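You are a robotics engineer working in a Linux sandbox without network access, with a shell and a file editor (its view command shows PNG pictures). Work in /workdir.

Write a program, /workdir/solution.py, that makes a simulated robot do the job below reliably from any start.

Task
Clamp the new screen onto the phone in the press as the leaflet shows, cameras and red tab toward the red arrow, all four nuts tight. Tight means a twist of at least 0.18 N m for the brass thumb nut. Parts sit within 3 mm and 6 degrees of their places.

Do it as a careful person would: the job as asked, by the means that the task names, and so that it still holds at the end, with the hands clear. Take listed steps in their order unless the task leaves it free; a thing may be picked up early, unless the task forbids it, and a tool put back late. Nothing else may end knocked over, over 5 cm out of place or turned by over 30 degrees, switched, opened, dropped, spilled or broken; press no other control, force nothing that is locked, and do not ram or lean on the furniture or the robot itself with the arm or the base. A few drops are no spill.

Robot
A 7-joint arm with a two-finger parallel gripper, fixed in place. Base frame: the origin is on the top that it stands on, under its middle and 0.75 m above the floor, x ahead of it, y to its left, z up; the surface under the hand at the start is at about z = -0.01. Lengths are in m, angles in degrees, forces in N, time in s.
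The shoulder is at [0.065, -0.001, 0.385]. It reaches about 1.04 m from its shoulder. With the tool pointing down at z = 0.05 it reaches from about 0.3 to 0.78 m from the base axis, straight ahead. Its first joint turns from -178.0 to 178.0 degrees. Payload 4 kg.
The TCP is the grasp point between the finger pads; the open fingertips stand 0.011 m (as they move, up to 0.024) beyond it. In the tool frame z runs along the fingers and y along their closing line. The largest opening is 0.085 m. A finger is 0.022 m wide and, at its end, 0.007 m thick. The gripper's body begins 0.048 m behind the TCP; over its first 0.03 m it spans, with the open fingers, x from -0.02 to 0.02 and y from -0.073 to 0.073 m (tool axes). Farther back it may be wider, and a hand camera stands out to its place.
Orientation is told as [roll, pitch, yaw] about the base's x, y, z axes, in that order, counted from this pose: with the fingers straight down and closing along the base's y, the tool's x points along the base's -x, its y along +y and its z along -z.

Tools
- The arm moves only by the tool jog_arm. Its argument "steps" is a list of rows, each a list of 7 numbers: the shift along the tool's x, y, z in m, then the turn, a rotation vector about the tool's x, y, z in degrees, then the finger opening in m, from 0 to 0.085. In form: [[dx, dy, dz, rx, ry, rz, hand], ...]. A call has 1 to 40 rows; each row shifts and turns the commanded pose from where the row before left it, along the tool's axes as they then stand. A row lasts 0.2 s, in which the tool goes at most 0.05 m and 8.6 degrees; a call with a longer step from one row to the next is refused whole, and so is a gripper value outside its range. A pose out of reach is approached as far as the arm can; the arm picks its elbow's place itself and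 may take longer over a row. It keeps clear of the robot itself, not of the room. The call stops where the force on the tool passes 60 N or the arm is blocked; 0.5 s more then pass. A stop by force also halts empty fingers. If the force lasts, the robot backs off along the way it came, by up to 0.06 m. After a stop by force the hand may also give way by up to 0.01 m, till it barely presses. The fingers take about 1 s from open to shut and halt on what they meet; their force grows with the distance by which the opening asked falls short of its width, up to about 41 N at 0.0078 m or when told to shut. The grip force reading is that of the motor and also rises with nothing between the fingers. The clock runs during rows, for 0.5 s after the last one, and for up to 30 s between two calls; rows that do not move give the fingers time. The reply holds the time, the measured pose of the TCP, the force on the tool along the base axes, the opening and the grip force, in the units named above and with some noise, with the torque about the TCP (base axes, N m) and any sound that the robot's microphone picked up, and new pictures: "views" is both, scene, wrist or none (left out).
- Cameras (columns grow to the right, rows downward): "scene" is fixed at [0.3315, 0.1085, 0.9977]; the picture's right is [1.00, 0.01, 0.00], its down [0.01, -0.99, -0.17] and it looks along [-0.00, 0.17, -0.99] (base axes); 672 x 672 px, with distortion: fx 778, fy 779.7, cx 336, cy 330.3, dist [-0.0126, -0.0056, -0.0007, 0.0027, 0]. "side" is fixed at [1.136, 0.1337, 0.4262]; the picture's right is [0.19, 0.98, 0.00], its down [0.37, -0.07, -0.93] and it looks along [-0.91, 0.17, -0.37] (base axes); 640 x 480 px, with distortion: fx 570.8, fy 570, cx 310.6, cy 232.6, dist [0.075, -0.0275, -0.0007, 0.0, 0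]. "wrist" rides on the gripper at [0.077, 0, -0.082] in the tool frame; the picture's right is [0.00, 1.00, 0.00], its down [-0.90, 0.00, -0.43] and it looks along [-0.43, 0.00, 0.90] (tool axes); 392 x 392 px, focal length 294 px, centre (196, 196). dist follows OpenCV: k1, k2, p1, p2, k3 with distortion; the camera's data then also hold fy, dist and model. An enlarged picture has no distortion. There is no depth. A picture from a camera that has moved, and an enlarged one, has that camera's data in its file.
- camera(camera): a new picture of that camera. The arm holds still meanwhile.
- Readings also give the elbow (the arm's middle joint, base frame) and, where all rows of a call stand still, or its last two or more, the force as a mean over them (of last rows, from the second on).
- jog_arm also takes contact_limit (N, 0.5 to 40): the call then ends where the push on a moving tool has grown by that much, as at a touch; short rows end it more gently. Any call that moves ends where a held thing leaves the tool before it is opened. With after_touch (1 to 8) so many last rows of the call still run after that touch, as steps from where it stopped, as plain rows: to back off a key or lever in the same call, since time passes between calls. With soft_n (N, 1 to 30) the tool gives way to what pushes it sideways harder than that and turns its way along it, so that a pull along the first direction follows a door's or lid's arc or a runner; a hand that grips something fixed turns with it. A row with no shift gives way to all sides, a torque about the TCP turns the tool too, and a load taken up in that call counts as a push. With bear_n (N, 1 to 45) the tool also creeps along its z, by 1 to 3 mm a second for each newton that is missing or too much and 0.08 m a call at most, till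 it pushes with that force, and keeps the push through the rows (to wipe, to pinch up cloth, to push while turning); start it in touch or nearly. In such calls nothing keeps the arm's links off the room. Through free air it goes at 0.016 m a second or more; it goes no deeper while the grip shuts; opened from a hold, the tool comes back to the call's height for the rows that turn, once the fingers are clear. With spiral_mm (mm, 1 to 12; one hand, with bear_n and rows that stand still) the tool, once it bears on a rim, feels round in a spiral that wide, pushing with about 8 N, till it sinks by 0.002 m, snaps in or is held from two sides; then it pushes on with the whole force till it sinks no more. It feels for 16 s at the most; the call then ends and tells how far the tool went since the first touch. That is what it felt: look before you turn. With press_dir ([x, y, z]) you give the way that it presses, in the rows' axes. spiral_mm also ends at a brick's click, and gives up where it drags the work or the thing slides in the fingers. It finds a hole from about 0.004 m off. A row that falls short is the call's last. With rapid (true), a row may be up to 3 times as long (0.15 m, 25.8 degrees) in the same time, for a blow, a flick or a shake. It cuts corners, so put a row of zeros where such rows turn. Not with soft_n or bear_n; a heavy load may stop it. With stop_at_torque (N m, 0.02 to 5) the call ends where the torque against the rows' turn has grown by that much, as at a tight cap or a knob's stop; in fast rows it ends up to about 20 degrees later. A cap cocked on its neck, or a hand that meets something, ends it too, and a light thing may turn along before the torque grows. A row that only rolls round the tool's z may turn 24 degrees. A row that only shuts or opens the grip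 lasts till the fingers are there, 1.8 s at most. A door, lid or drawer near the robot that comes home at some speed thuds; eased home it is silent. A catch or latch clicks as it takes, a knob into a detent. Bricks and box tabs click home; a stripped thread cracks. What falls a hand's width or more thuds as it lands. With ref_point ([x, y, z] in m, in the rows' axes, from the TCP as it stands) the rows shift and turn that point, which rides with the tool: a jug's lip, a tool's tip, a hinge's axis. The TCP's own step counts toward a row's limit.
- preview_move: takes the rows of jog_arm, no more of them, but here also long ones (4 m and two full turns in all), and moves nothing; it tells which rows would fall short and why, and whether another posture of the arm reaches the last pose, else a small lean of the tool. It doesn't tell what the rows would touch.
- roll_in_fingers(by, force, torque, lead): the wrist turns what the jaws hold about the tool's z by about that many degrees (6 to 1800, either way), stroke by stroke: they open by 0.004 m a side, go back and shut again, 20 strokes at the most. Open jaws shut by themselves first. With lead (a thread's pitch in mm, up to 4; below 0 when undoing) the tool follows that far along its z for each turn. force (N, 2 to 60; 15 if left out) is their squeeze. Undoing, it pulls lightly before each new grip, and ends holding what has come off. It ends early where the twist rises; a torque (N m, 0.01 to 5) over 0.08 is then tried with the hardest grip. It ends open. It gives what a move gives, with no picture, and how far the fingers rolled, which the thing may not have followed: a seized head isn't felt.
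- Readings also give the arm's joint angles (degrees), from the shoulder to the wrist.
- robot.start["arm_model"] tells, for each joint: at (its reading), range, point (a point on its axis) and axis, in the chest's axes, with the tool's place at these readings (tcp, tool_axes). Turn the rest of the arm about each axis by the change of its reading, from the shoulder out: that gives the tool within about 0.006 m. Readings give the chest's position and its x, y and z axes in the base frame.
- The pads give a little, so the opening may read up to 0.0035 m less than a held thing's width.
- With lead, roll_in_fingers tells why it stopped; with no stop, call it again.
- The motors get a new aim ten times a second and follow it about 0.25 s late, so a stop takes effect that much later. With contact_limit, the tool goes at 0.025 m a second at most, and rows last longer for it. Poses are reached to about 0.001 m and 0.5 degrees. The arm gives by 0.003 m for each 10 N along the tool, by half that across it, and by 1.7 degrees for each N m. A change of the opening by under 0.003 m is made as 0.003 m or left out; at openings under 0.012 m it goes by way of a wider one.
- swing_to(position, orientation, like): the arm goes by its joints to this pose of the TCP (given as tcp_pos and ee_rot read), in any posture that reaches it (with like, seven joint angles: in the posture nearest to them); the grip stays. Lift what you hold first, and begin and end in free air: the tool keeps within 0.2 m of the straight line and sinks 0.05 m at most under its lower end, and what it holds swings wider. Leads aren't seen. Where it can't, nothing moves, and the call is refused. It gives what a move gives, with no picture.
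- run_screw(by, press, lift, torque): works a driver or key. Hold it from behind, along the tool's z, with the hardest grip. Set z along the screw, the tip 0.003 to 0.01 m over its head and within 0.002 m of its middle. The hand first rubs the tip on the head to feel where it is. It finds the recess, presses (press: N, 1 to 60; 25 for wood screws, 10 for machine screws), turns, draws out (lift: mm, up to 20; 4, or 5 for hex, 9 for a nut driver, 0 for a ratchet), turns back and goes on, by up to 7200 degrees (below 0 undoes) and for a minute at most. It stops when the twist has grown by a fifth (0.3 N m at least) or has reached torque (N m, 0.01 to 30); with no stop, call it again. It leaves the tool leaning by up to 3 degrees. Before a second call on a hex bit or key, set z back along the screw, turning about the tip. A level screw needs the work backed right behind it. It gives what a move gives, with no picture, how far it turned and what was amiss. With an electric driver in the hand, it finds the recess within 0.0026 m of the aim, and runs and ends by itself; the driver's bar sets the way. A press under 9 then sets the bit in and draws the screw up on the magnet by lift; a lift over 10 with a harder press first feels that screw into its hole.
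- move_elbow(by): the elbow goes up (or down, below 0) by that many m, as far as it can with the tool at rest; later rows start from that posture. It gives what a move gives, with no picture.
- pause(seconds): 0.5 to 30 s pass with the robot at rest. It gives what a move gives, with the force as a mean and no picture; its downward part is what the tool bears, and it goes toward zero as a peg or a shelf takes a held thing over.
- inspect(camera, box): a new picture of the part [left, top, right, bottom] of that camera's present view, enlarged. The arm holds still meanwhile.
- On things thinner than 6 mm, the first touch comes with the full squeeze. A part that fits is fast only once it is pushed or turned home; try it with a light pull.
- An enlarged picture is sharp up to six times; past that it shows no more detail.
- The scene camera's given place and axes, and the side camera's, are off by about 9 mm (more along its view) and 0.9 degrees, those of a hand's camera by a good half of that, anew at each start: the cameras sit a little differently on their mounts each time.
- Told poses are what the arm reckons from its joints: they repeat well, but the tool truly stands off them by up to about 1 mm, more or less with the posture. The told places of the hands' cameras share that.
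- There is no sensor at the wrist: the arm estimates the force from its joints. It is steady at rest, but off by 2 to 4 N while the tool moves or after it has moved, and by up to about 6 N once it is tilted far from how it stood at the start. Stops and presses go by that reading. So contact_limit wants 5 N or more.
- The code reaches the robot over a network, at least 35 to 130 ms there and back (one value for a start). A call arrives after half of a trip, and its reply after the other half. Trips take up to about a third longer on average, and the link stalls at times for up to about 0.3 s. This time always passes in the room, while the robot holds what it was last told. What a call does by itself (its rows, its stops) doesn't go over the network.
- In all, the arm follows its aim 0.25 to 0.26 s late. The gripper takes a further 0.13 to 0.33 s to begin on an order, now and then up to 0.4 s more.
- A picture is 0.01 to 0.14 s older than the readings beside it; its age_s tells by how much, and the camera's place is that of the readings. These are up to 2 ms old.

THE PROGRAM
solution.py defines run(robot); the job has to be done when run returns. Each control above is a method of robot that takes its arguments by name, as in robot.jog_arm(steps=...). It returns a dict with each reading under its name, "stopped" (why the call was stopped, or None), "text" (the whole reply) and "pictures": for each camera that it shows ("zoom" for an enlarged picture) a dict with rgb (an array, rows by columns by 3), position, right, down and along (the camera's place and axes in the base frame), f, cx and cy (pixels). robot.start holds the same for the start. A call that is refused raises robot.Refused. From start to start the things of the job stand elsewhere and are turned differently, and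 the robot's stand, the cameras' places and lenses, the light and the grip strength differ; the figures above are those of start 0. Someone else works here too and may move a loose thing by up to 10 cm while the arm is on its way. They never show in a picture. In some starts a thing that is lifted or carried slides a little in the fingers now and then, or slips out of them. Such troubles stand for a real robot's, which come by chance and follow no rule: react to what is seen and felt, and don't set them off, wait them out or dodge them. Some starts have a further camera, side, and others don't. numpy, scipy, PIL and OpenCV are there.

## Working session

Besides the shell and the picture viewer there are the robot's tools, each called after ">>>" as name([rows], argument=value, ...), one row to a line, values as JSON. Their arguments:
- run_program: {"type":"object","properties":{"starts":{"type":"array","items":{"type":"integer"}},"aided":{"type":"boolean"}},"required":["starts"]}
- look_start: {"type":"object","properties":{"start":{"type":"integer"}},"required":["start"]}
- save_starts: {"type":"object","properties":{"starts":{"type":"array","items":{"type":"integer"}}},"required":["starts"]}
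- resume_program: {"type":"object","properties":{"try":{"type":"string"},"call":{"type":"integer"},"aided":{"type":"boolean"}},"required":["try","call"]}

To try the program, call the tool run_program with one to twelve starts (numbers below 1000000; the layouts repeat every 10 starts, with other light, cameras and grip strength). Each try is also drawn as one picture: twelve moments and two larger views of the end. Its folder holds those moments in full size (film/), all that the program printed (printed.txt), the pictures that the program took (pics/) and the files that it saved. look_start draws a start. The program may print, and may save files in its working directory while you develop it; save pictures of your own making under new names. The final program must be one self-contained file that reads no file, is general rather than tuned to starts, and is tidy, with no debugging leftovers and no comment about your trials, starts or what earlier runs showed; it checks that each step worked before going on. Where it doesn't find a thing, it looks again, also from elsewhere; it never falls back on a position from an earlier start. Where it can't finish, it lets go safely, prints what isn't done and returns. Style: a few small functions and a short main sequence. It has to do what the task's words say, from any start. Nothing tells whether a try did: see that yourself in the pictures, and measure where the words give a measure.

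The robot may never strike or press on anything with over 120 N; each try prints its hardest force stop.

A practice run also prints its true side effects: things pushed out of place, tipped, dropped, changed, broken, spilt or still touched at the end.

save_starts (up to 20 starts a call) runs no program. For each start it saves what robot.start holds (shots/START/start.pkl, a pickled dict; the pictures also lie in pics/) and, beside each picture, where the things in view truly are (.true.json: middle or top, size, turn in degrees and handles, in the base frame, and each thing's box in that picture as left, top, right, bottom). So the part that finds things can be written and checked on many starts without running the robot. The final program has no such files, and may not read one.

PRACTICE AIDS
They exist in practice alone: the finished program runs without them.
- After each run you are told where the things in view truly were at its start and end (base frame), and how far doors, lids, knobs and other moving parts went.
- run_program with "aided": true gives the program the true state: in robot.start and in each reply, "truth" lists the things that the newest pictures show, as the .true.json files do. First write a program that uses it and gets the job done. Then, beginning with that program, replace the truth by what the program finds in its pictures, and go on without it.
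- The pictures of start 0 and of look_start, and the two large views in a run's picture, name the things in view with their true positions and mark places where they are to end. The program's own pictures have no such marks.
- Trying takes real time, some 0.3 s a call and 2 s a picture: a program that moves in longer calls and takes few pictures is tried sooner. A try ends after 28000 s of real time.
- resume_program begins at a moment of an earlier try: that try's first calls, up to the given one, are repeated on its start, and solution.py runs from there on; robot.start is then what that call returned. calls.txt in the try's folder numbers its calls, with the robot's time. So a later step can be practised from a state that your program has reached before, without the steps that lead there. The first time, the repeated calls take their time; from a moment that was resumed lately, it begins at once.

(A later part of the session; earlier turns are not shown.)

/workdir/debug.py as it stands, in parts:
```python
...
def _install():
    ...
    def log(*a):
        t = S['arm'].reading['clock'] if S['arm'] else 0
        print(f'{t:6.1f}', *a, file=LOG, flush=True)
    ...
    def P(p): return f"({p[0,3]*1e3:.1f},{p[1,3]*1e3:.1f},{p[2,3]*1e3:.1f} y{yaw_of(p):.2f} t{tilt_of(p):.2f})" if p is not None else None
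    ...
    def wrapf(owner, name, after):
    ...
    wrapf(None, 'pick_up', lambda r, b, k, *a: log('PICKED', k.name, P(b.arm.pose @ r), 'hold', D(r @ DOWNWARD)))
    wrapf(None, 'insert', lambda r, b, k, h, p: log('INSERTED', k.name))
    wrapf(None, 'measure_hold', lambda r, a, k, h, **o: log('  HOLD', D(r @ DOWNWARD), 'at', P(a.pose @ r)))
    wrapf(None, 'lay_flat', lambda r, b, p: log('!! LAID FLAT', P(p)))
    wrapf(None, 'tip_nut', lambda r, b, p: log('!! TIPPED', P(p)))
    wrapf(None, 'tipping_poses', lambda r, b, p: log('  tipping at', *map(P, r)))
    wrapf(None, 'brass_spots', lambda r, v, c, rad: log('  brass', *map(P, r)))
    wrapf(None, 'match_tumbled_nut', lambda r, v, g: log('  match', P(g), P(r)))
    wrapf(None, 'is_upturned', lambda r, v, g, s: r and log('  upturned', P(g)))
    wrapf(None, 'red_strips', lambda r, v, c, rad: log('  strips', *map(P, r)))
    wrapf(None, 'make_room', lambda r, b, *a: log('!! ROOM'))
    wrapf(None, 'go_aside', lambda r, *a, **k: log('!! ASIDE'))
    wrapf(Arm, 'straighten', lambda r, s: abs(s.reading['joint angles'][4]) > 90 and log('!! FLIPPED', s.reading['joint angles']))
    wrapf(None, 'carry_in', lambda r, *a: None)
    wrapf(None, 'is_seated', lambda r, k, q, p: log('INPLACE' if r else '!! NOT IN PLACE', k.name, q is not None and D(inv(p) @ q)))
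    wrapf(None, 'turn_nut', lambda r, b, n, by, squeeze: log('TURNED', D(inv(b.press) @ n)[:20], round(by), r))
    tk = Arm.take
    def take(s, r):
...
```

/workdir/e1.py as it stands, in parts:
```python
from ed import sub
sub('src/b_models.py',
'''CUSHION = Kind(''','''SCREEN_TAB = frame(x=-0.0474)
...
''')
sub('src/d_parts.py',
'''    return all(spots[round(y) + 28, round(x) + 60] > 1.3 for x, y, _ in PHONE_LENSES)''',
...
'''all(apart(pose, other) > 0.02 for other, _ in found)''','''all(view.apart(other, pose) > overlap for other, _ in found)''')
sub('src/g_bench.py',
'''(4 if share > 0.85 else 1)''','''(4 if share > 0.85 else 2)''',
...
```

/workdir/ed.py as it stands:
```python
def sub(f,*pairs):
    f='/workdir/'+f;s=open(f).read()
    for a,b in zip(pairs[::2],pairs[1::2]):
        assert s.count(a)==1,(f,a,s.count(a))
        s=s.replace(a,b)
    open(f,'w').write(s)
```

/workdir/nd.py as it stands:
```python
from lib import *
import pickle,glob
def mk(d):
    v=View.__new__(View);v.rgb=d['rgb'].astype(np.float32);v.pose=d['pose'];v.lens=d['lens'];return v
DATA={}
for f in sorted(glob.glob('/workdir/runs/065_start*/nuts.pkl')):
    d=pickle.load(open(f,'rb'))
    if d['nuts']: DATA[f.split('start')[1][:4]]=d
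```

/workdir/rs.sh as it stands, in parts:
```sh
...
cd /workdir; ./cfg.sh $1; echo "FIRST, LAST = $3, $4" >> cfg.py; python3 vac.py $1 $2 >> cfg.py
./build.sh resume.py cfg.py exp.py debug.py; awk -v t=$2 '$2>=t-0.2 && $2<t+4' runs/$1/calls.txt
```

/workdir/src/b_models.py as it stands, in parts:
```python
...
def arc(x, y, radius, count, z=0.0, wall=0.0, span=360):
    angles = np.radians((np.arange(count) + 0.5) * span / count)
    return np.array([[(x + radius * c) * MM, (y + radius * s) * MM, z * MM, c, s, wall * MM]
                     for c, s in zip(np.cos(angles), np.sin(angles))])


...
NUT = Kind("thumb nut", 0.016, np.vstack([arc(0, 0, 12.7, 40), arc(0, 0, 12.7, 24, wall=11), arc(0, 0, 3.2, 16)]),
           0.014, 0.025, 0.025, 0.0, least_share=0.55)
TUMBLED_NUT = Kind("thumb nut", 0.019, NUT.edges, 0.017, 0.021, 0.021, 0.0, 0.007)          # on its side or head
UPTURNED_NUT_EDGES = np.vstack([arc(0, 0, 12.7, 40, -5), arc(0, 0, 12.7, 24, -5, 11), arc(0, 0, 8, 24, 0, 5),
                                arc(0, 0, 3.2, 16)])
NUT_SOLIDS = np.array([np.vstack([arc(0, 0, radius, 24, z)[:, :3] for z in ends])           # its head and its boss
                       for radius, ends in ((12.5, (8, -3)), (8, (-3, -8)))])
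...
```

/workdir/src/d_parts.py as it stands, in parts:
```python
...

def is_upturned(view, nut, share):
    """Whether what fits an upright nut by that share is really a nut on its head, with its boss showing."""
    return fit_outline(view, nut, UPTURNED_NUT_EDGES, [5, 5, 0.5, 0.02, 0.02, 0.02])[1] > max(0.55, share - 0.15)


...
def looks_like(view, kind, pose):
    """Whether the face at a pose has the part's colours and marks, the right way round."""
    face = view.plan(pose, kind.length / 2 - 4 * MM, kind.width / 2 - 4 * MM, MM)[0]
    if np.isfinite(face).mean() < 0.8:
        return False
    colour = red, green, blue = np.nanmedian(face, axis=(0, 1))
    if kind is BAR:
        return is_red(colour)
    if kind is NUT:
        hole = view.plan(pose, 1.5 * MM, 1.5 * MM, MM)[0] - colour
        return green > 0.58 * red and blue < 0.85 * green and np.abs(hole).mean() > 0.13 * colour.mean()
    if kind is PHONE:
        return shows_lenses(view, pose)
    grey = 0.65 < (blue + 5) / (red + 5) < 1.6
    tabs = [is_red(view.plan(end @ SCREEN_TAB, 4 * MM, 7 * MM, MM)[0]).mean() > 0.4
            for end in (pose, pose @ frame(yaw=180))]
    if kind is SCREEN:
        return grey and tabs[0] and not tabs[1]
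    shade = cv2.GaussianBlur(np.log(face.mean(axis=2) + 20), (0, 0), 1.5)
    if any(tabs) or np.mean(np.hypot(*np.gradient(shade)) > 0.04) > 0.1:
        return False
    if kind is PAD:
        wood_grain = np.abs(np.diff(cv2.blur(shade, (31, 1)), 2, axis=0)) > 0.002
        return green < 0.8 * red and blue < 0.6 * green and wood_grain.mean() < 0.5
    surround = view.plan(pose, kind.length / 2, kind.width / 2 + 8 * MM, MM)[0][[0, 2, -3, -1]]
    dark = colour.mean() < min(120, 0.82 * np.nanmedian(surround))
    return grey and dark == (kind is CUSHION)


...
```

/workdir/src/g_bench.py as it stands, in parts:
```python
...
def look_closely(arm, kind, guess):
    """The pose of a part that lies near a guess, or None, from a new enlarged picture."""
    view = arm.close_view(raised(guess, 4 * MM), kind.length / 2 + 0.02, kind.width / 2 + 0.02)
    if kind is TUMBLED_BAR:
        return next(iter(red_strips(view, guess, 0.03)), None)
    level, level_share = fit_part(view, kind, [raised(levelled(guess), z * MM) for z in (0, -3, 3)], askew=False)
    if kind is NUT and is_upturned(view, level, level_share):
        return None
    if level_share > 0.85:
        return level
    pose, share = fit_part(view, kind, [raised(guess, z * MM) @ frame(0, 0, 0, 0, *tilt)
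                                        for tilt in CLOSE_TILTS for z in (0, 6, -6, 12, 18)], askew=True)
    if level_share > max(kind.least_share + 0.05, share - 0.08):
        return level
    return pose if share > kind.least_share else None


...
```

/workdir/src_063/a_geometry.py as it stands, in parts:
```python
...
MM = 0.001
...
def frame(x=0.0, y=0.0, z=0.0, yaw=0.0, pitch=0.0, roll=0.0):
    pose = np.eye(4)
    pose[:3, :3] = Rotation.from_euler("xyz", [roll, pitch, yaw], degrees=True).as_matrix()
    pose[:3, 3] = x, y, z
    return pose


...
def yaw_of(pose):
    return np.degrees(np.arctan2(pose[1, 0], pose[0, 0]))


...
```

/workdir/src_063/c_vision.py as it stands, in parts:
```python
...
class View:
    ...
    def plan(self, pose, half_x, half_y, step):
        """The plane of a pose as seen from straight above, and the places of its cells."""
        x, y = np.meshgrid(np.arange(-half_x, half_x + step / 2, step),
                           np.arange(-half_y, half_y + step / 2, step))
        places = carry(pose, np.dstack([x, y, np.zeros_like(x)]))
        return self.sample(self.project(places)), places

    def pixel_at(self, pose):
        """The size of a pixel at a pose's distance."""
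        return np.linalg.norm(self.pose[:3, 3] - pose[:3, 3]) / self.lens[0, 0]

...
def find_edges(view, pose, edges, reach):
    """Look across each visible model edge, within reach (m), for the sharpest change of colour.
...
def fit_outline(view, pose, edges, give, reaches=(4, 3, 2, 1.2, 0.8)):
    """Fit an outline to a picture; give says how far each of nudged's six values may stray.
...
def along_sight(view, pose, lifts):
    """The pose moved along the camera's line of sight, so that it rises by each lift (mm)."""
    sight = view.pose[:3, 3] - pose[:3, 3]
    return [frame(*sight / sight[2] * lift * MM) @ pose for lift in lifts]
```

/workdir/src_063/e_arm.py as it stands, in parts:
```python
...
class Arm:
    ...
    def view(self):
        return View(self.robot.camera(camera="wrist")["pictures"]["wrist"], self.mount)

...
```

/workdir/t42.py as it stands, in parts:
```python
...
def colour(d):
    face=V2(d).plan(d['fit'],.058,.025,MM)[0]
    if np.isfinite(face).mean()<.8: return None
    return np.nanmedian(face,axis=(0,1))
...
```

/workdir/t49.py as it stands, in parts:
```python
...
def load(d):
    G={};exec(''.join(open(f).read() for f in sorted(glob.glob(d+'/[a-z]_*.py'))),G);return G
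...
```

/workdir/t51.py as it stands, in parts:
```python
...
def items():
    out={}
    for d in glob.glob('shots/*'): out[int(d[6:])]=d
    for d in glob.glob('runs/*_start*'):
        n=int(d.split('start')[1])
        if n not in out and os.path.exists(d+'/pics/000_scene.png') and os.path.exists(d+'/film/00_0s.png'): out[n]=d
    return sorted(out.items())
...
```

View /workdir/v/a.png

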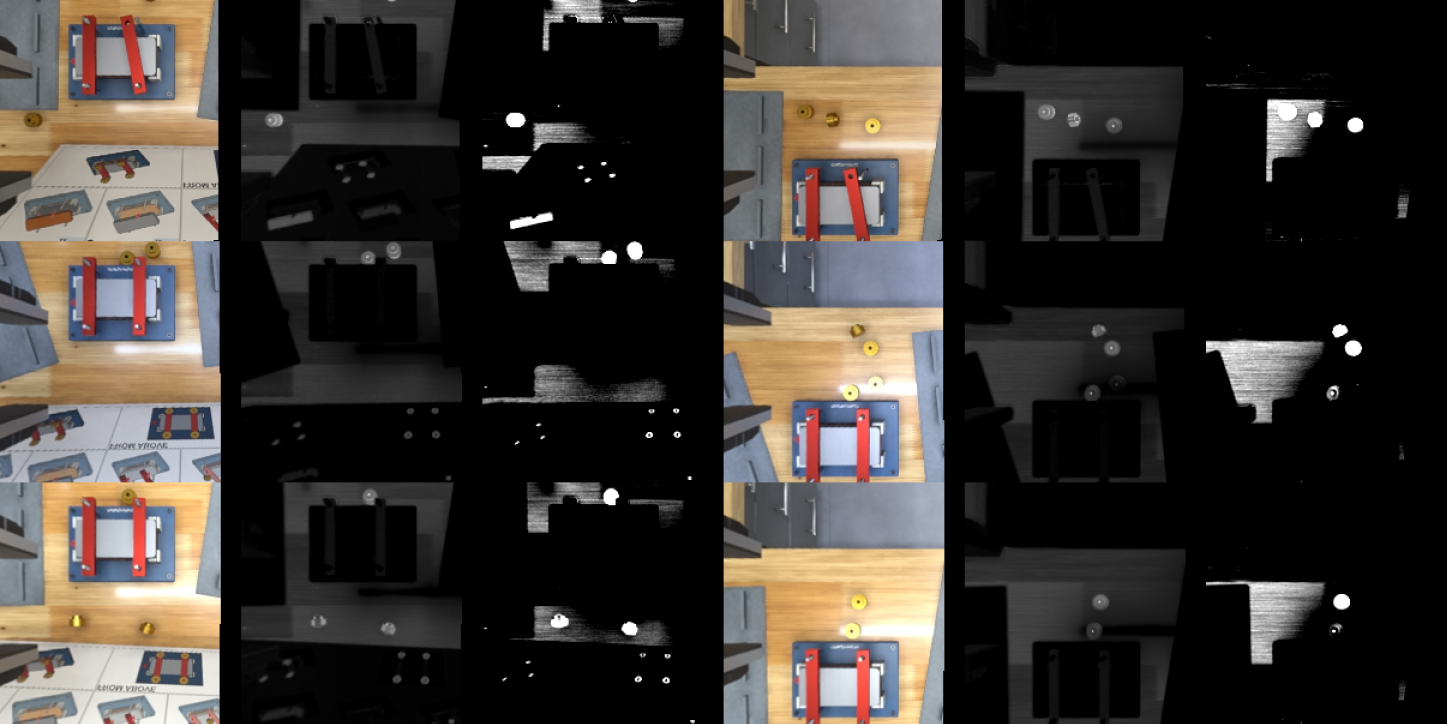

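```bash
cd /workdir && python3 - <<'E'
from ed import sub
sub('src/b_models.py','''UPTURNED_NUT_EDGES = np.vstack([arc(0, 0, 12.7, 40, -5), arc(0, 0, 12.7, 24, -5, 11), arc(0, 0, 8, 24, 0, 5),
                                arc(0, 0, 3.2, 16)])
''','')
sub('src/d_parts.py','''def is_upturned(view, nut, share):
    """Whether what fits an upright nut by that share is really a nut on its head, with its boss showing."""
    return fit_outline(view, nut, UPTURNED_NUT_EDGES, [5, 5, 0.5, 0.02, 0.02, 0.02])[1] > max(0.55, share - 0.15)
''','''def shows_boss(view, nut, brightness):
    """Whether a close picture has an edge where a nut's face is plain, unless the nut lies on its head."""
    contrast = find_edges(view, nut, arc(0, 0, 8, 24), 2 * MM)[3]
    return view.pixel_at(nut) < 0.55 * MM and np.sum(contrast > 0.15 * (brightness + 20)) > 4
''',
'''        return green > 0.58 * red and blue < 0.85 * green and np.abs(hole).mean() > 0.13 * colour.mean()
''','''        return (green > 0.58 * red and blue < 0.85 * green and np.abs(hole).mean() > 0.13 * colour.mean()
                and not shows_boss(view, pose, colour.mean()))
''')
sub('src/g_bench.py','''    if kind is NUT and is_upturned(view, level, level_share):
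        return None
''','')
sub('debug.py',"    wrapf(None, 'is_upturned', lambda r, v, g, s: r and log('  upturned', P(g)))\n","    wrapf(None, 'shows_boss', lambda r, v, g, s: r and log('  upturned', P(g)))\n")
E
cat > t66.py <<'E'
from nd import *
import glob,collections
def cnt(v,p):
    col=np.nanmedian(v.plan(p,.0085,.0085,MM)[0],axis=(0,1)).mean()
    c=find_edges(v,p,arc(0,0,8,24),2*MM)[3];return [int(np.sum(c>k*(col+20))) for k in (.1,.12,.15)]
give=[5,5,.5,.02,.02,.02]
U=[];px=[]
for f in sorted(glob.glob('runs/063*/fits.pkl')+glob.glob('runs/056*/fits.pkl')+glob.glob('runs/048*/fits.pkl')+glob.glob('runs/041*/fits.pkl')+glob.glob('runs/029*/fits.pkl')):
    for x in pickle.load(open(f,'rb')):
        if len(x['edges'])==len(NUT.edges) and np.allclose(x['edges'],NUT.edges) and x['give'][1]==5:
            v=mk(x);px.append(v.pixel_at(x['fit'])/MM)
            if px[-1]<0.55:
                p,s=fit_outline(v,x['fit'],NUT.edges,give)
                if s>0.55: U.append(cnt(v,p))
print(np.histogram(px,[0,.1,.2,.3,.4,.5,.6,.8,1,1.2,2]))
for k in range(3): print('upright',sorted(collections.Counter(u[k] for u in U).items()))
D=[]
for s,d in DATA.items():
    for z in d['zoom']+d['hover']:
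        n=d['nuts'][z['k']]
        if n['tilt']==180:
            v=mk(z)
            for g in along_sight(v,frame(*n['centre'][:2],d['press'][2,3],yaw_of(d['press'])),(-9,0,15)):
                D.append(cnt(v,fit_outline(v,g,NUT.edges,give)[0]))
for k in range(3): print('upturned',sorted(collections.Counter(u[k] for u in D).items()))
E
python3 t66.py
```

```text
(array([  0, 646, 266,   0,   0,   0,   0,   0,  12, 320]), array([0. , 0.1, 0.2, 0.3, 0.4, 0.5, 0.6, 0.8, 1. , 1.2, 2. ]))
upright [(0, 794), (1, 48), (2, 23), (3, 8), (4, 5), (5, 9), (6, 1), (7, 6), (8, 1), (12, 1)]
upright [(0, 861), (1, 20), (2, 5), (3, 2), (4, 1), (5, 2), (7, 4), (9, 1)]
upright [(0, 886), (1, 4), (5, 2), (7, 4)]
upturned [(8, 4), (9, 1), (10, 7), (11, 15), (12, 24), (13, 33), (14, 14), (15, 10), (16, 15), (17, 20), (18, 19), (19, 17), (20, 18), (21, 16), (22, 15), (23, 13), (24, 5)]
upturned [(6, 1), (7, 4), (8, 5), (9, 1), (10, 11), (11, 18), (12, 26), (13, 35), (14, 20), (15, 13), (16, 18), (17, 18), (18, 16), (19, 16), (20, 18), (21, 13), (22, 8), (23, 3), (24, 2)]
upturned [(5, 4), (6, 4), (7, 1), (8, 11), (9, 11), (10, 9), (11, 24), (12, 31), (13, 41), (14, 18), (15, 16), (16, 24), (17, 12), (18, 13), (19, 11), (20, 7), (21, 7), (22, 1), (24, 1)]
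```

```bash
cd /workdir && wc -l src/*.py && cat build.sh rs.sh && cat src/d_parts.py
```

```text
   78 src/a_geometry.py
   85 src/b_models.py
  157 src/c_vision.py
  147 src/d_parts.py
  147 src/e_arm.py
   89 src/f_press.py
  546 src/g_bench.py
 1249 total
#!/bin/sh
cd /workdir; cat src/[a-z]_*.py "$@" > solution.py; python3 -m py_compile solution.py && wc -l solution.py
#!/bin/sh
# rs.sh RUN TIME FIRST LAST : build a resume program and show the calls near TIME
cd /workdir; ./cfg.sh $1; echo "FIRST, LAST = $3, $4" >> cfg.py; python3 vac.py $1 $2 >> cfg.py
./build.sh resume.py cfg.py exp.py debug.py; awk -v t=$2 '$2>=t-0.2 && $2<t+4' runs/$1/calls.txt


# ---------------------------------------------------------------- recognising the parts

def peaks(score, least):
    """Row and column of each local maximum of a map."""
    return np.argwhere((score >= cv2.dilate(score, np.ones((9, 9), np.uint8))) & (score > least))


def rectangles(view, kind, centre, tilt, radius):
    """Scored poses round a centre, tilted as given, where all four sides of a part lie on edges."""
    step = 2 * MM
    length, width = kind.length / step, kind.width / step
    for yaw in range(0, 180, 3):
        pose = centre @ frame(0, 0, 0, yaw, *tilt)
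        rgb, places = view.plan(pose, radius + kind.length / 2, radius + kind.length / 2, step)
        across, along = (np.nan_to_num(np.linalg.norm(slope, axis=2))
                         for slope in np.gradient(np.sqrt(rgb + 10), axis=(0, 1)))
        ends = cv2.blur(np.tanh(2 * np.maximum(along - across, 0)), (1, round(0.8 * width) | 1))
        sides = cv2.blur(np.tanh(2 * np.maximum(across - along, 0)), (round(0.9 * length) | 1, 1))
        score = np.prod([shift(ends, (0, sign * length / 2), order=1) * shift(sides, (sign * width / 2, 0), order=1)
                         for sign in (1, -1)], axis=0) ** 0.25
        for row, column in peaks(score, 0.5):
            yield score[row, column], frame(*places[row, column] - pose[:3, 3]) @ pose


def holes(view, centre, radius):
    """Scored poses round a centre where a spot like a nut's hole is darker than the whole ring about it."""
    rgb, places = view.plan(centre, radius + 0.03, radius + 0.03, MM)
    shade = cv2.blur(np.log(np.nan_to_num(rgb[..., 1]) + 10), (3, 3))
    distance = np.hypot(*np.mgrid[-9:10, -9:10])
    score = cv2.erode(shade, np.uint8((6 < distance) & (distance < 9))) - shade
    for row, column in peaks(score, 0.3):
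        yield score[row, column], frame(*places[row, column], yaw_of(centre))


def red_strips(view, centre, radius):
    """Level poses round a centre of the red patches as long as a bar, whichever of its faces they show."""
    red = is_red(view.plan(centre, radius + 0.08, radius + 0.08, MM)[0])
    return [pose for pose, length, width in oblongs(red, centre, MM)
            if 0.09 < length < 0.15 and 0.006 < width < 0.035 and apart(pose, centre) < radius]


def brass_map(view, centre, radius, step, bulk):
    """Where a plan is yellower than the bulk of it (in per cent), from 0 to 1, and the places of its cells."""
    rgb, places = view.plan(centre, radius, radius, step)
    yellow = (rgb[..., 1] - rgb[..., 2]) / (rgb[..., 1] + rgb[..., 2] + 10)
    return np.nan_to_num(np.clip((yellow - np.nanpercentile(yellow, bulk) - 0.03) / 0.08, 0, 1)), places


def brass_spots(view, centre, radius):
    """Level poses round a centre of the brass patches about as large as a nut."""
    brass, places = brass_map(view, centre, radius, 2 * MM, bulk=96)
    score = cv2.GaussianBlur(brass, (0, 0), 3) - cv2.GaussianBlur(brass, (0, 0), 9)
    return [frame(*places[row, column], yaw_of(centre)) for row, column in peaks(score, 0.3)]


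def match_tumbled_nut(view, guess):
    """The level pose, x from boss to head, of the tumbled nut whose silhouette fits the brass near a guess, or None."""
    step, best, best_score = 0.5 * MM, None, 0.6
    brass, places = brass_map(view, guess, 0.044, step, bulk=80)
    sight = carry(inv(guess), view.pose[:3, 3])
    for yaw, pitch in [(0, 180), *itertools.product(range(0, 360, 10), [90])]:
        solids = carry(frame(yaw=yaw, pitch=pitch), NUT_SOLIDS)
        depths = solids[..., 2:].min() + TUMBLED_NUT.thickness - solids[..., 2:]
        silhouette = np.zeros((97, 97), np.float32)
        for solid in solids[..., :2] + depths * sight[:2] / sight[2]:
            cv2.fillConvexPoly(silhouette, cv2.convexHull(np.int32(solid / step + 48.5)), 1)
        _, score, _, (column, row) = cv2.minMaxLoc(cv2.matchTemplate(brass, silhouette, cv2.TM_CCOEFF_NORMED))
        if score > best_score:
            best, best_score = frame(*places[row + 48, column + 48], yaw_of(guess) + yaw), score
    return best


def shows_boss(view, nut, brightness):
    """Whether a close picture has an edge where a nut's face is plain, unless the nut lies on its head."""
    contrast = find_edges(view, nut, arc(0, 0, 8, 24), 2 * MM)[3]
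    return view.pixel_at(nut) < 0.55 * MM and np.sum(contrast > 0.15 * (brightness + 20)) > 4


def shows_lenses(view, pose):
    shade = view.plan(pose, 0.06, 0.028, MM)[0].mean(axis=2)
    spots = cv2.blur(shade, (13, 13)) / (cv2.blur(shade, (5, 5)) + 10)
    spots = cv2.dilate(spots, np.ones((7, 7), np.uint8))
    return sum(spots[round(y) + 28, round(x) + 60] > 1.3 for x, y, _ in PHONE_LENSES) >= 2


def looks_like(view, kind, pose):
    """Whether the face at a pose has the part's colours and marks, the right way round."""
    face = view.plan(pose, kind.length / 2 - 4 * MM, kind.width / 2 - 4 * MM, MM)[0]
    if np.isfinite(face).mean() < 0.8:
        return False
    colour = red, green, blue = np.nanmedian(face, axis=(0, 1))
    if kind is BAR:
        return is_red(colour)
    if kind is NUT:
        hole = view.plan(pose, 1.5 * MM, 1.5 * MM, MM)[0] - colour
        return (green > 0.58 * red and blue < 0.85 * green and np.abs(hole).mean() > 0.13 * colour.mean()
                and not shows_boss(view, pose, colour.mean()))
    if kind is PHONE:
        return shows_lenses(view, pose)
    grey = 0.65 < (blue + 5) / (red + 5) < 1.6
    tabs = [is_red(view.plan(end @ SCREEN_TAB, 4 * MM, 7 * MM, MM)[0]).mean() > 0.4
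            for end in (pose, pose @ frame(yaw=180))]
    if kind is SCREEN:
        return grey and tabs[0] and not tabs[1]
    shade = cv2.GaussianBlur(np.log(face.mean(axis=2) + 20), (0, 0), 1.5)
    if any(tabs) or np.mean(np.hypot(*np.gradient(shade)) > 0.04) > 0.1:
        return False
    if kind is PAD:
        wood_grain = np.abs(np.diff(cv2.blur(shade, (31, 1)), 2, axis=0)) > 0.002
        return green < 0.8 * red and blue < 0.6 * green and wood_grain.mean() < 0.5
    surround = view.plan(pose, kind.length / 2, kind.width / 2 + 8 * MM, MM)[0][[0, 2, -3, -1]]
    dark = colour.mean() < min(120, 0.82 * np.nanmedian(surround))
    return grey and dark == (kind is CUSHION)


def fit_part(view, kind, guesses, askew):
    """A lying part's pose near one of the guesses and how well it fits; unless askew it keeps their tilt."""
    lean = 5 if askew else 0.02
    give = [5, 5, 5 if askew else 0.5, 0.02 if kind is NUT else 3, lean, lean]
    pose, share = best_fit(view, guesses, kind.edges, give)
    return levelled(pose) if tilt_of(pose) < 2.5 else pose, share if looks_like(view, kind, pose) else 0.0


def locate(view, kind, centre, radius, tilts=((0, 0),), lifts=(0,)):
    """The pose of each part of a kind that a picture shows within a radius of a centre.

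    They are sought at the given tilts (pitch, roll) and at the given heights (mm) over the centre.
    """
    guesses = []
    for plane in along_sight(view, centre, lifts):
        guesses += holes(view, plane, radius) if kind is NUT else [
            guess for tilt in tilts for guess in rectangles(view, kind, plane, tilt, radius)]
    fits, overlap = [], 0.8 * kind.width
    for _, guess in sorted(guesses, key=lambda item: -item[0]):
        if len(fits) == 60 or apart(guess, centre) > radius or any(
                share > 0.85 and view.apart(pose, guess) < overlap for pose, share in fits):
            continue
        ends = [end for end in (guess, guess @ frame(yaw=180)) if looks_like(view, kind, end)]
        if ends:
            fits.append(fit_part(view, kind, ends if kind is PHONE else ends[:1], askew=len(lifts) > 1))
    found = []
    for pose, share in sorted(fits, key=lambda fit: -fit[1]):
        if share > kind.least_share - 0.08 and all(view.apart(other, pose) > overlap for other in found):
            found.append(pose)
    return found
```

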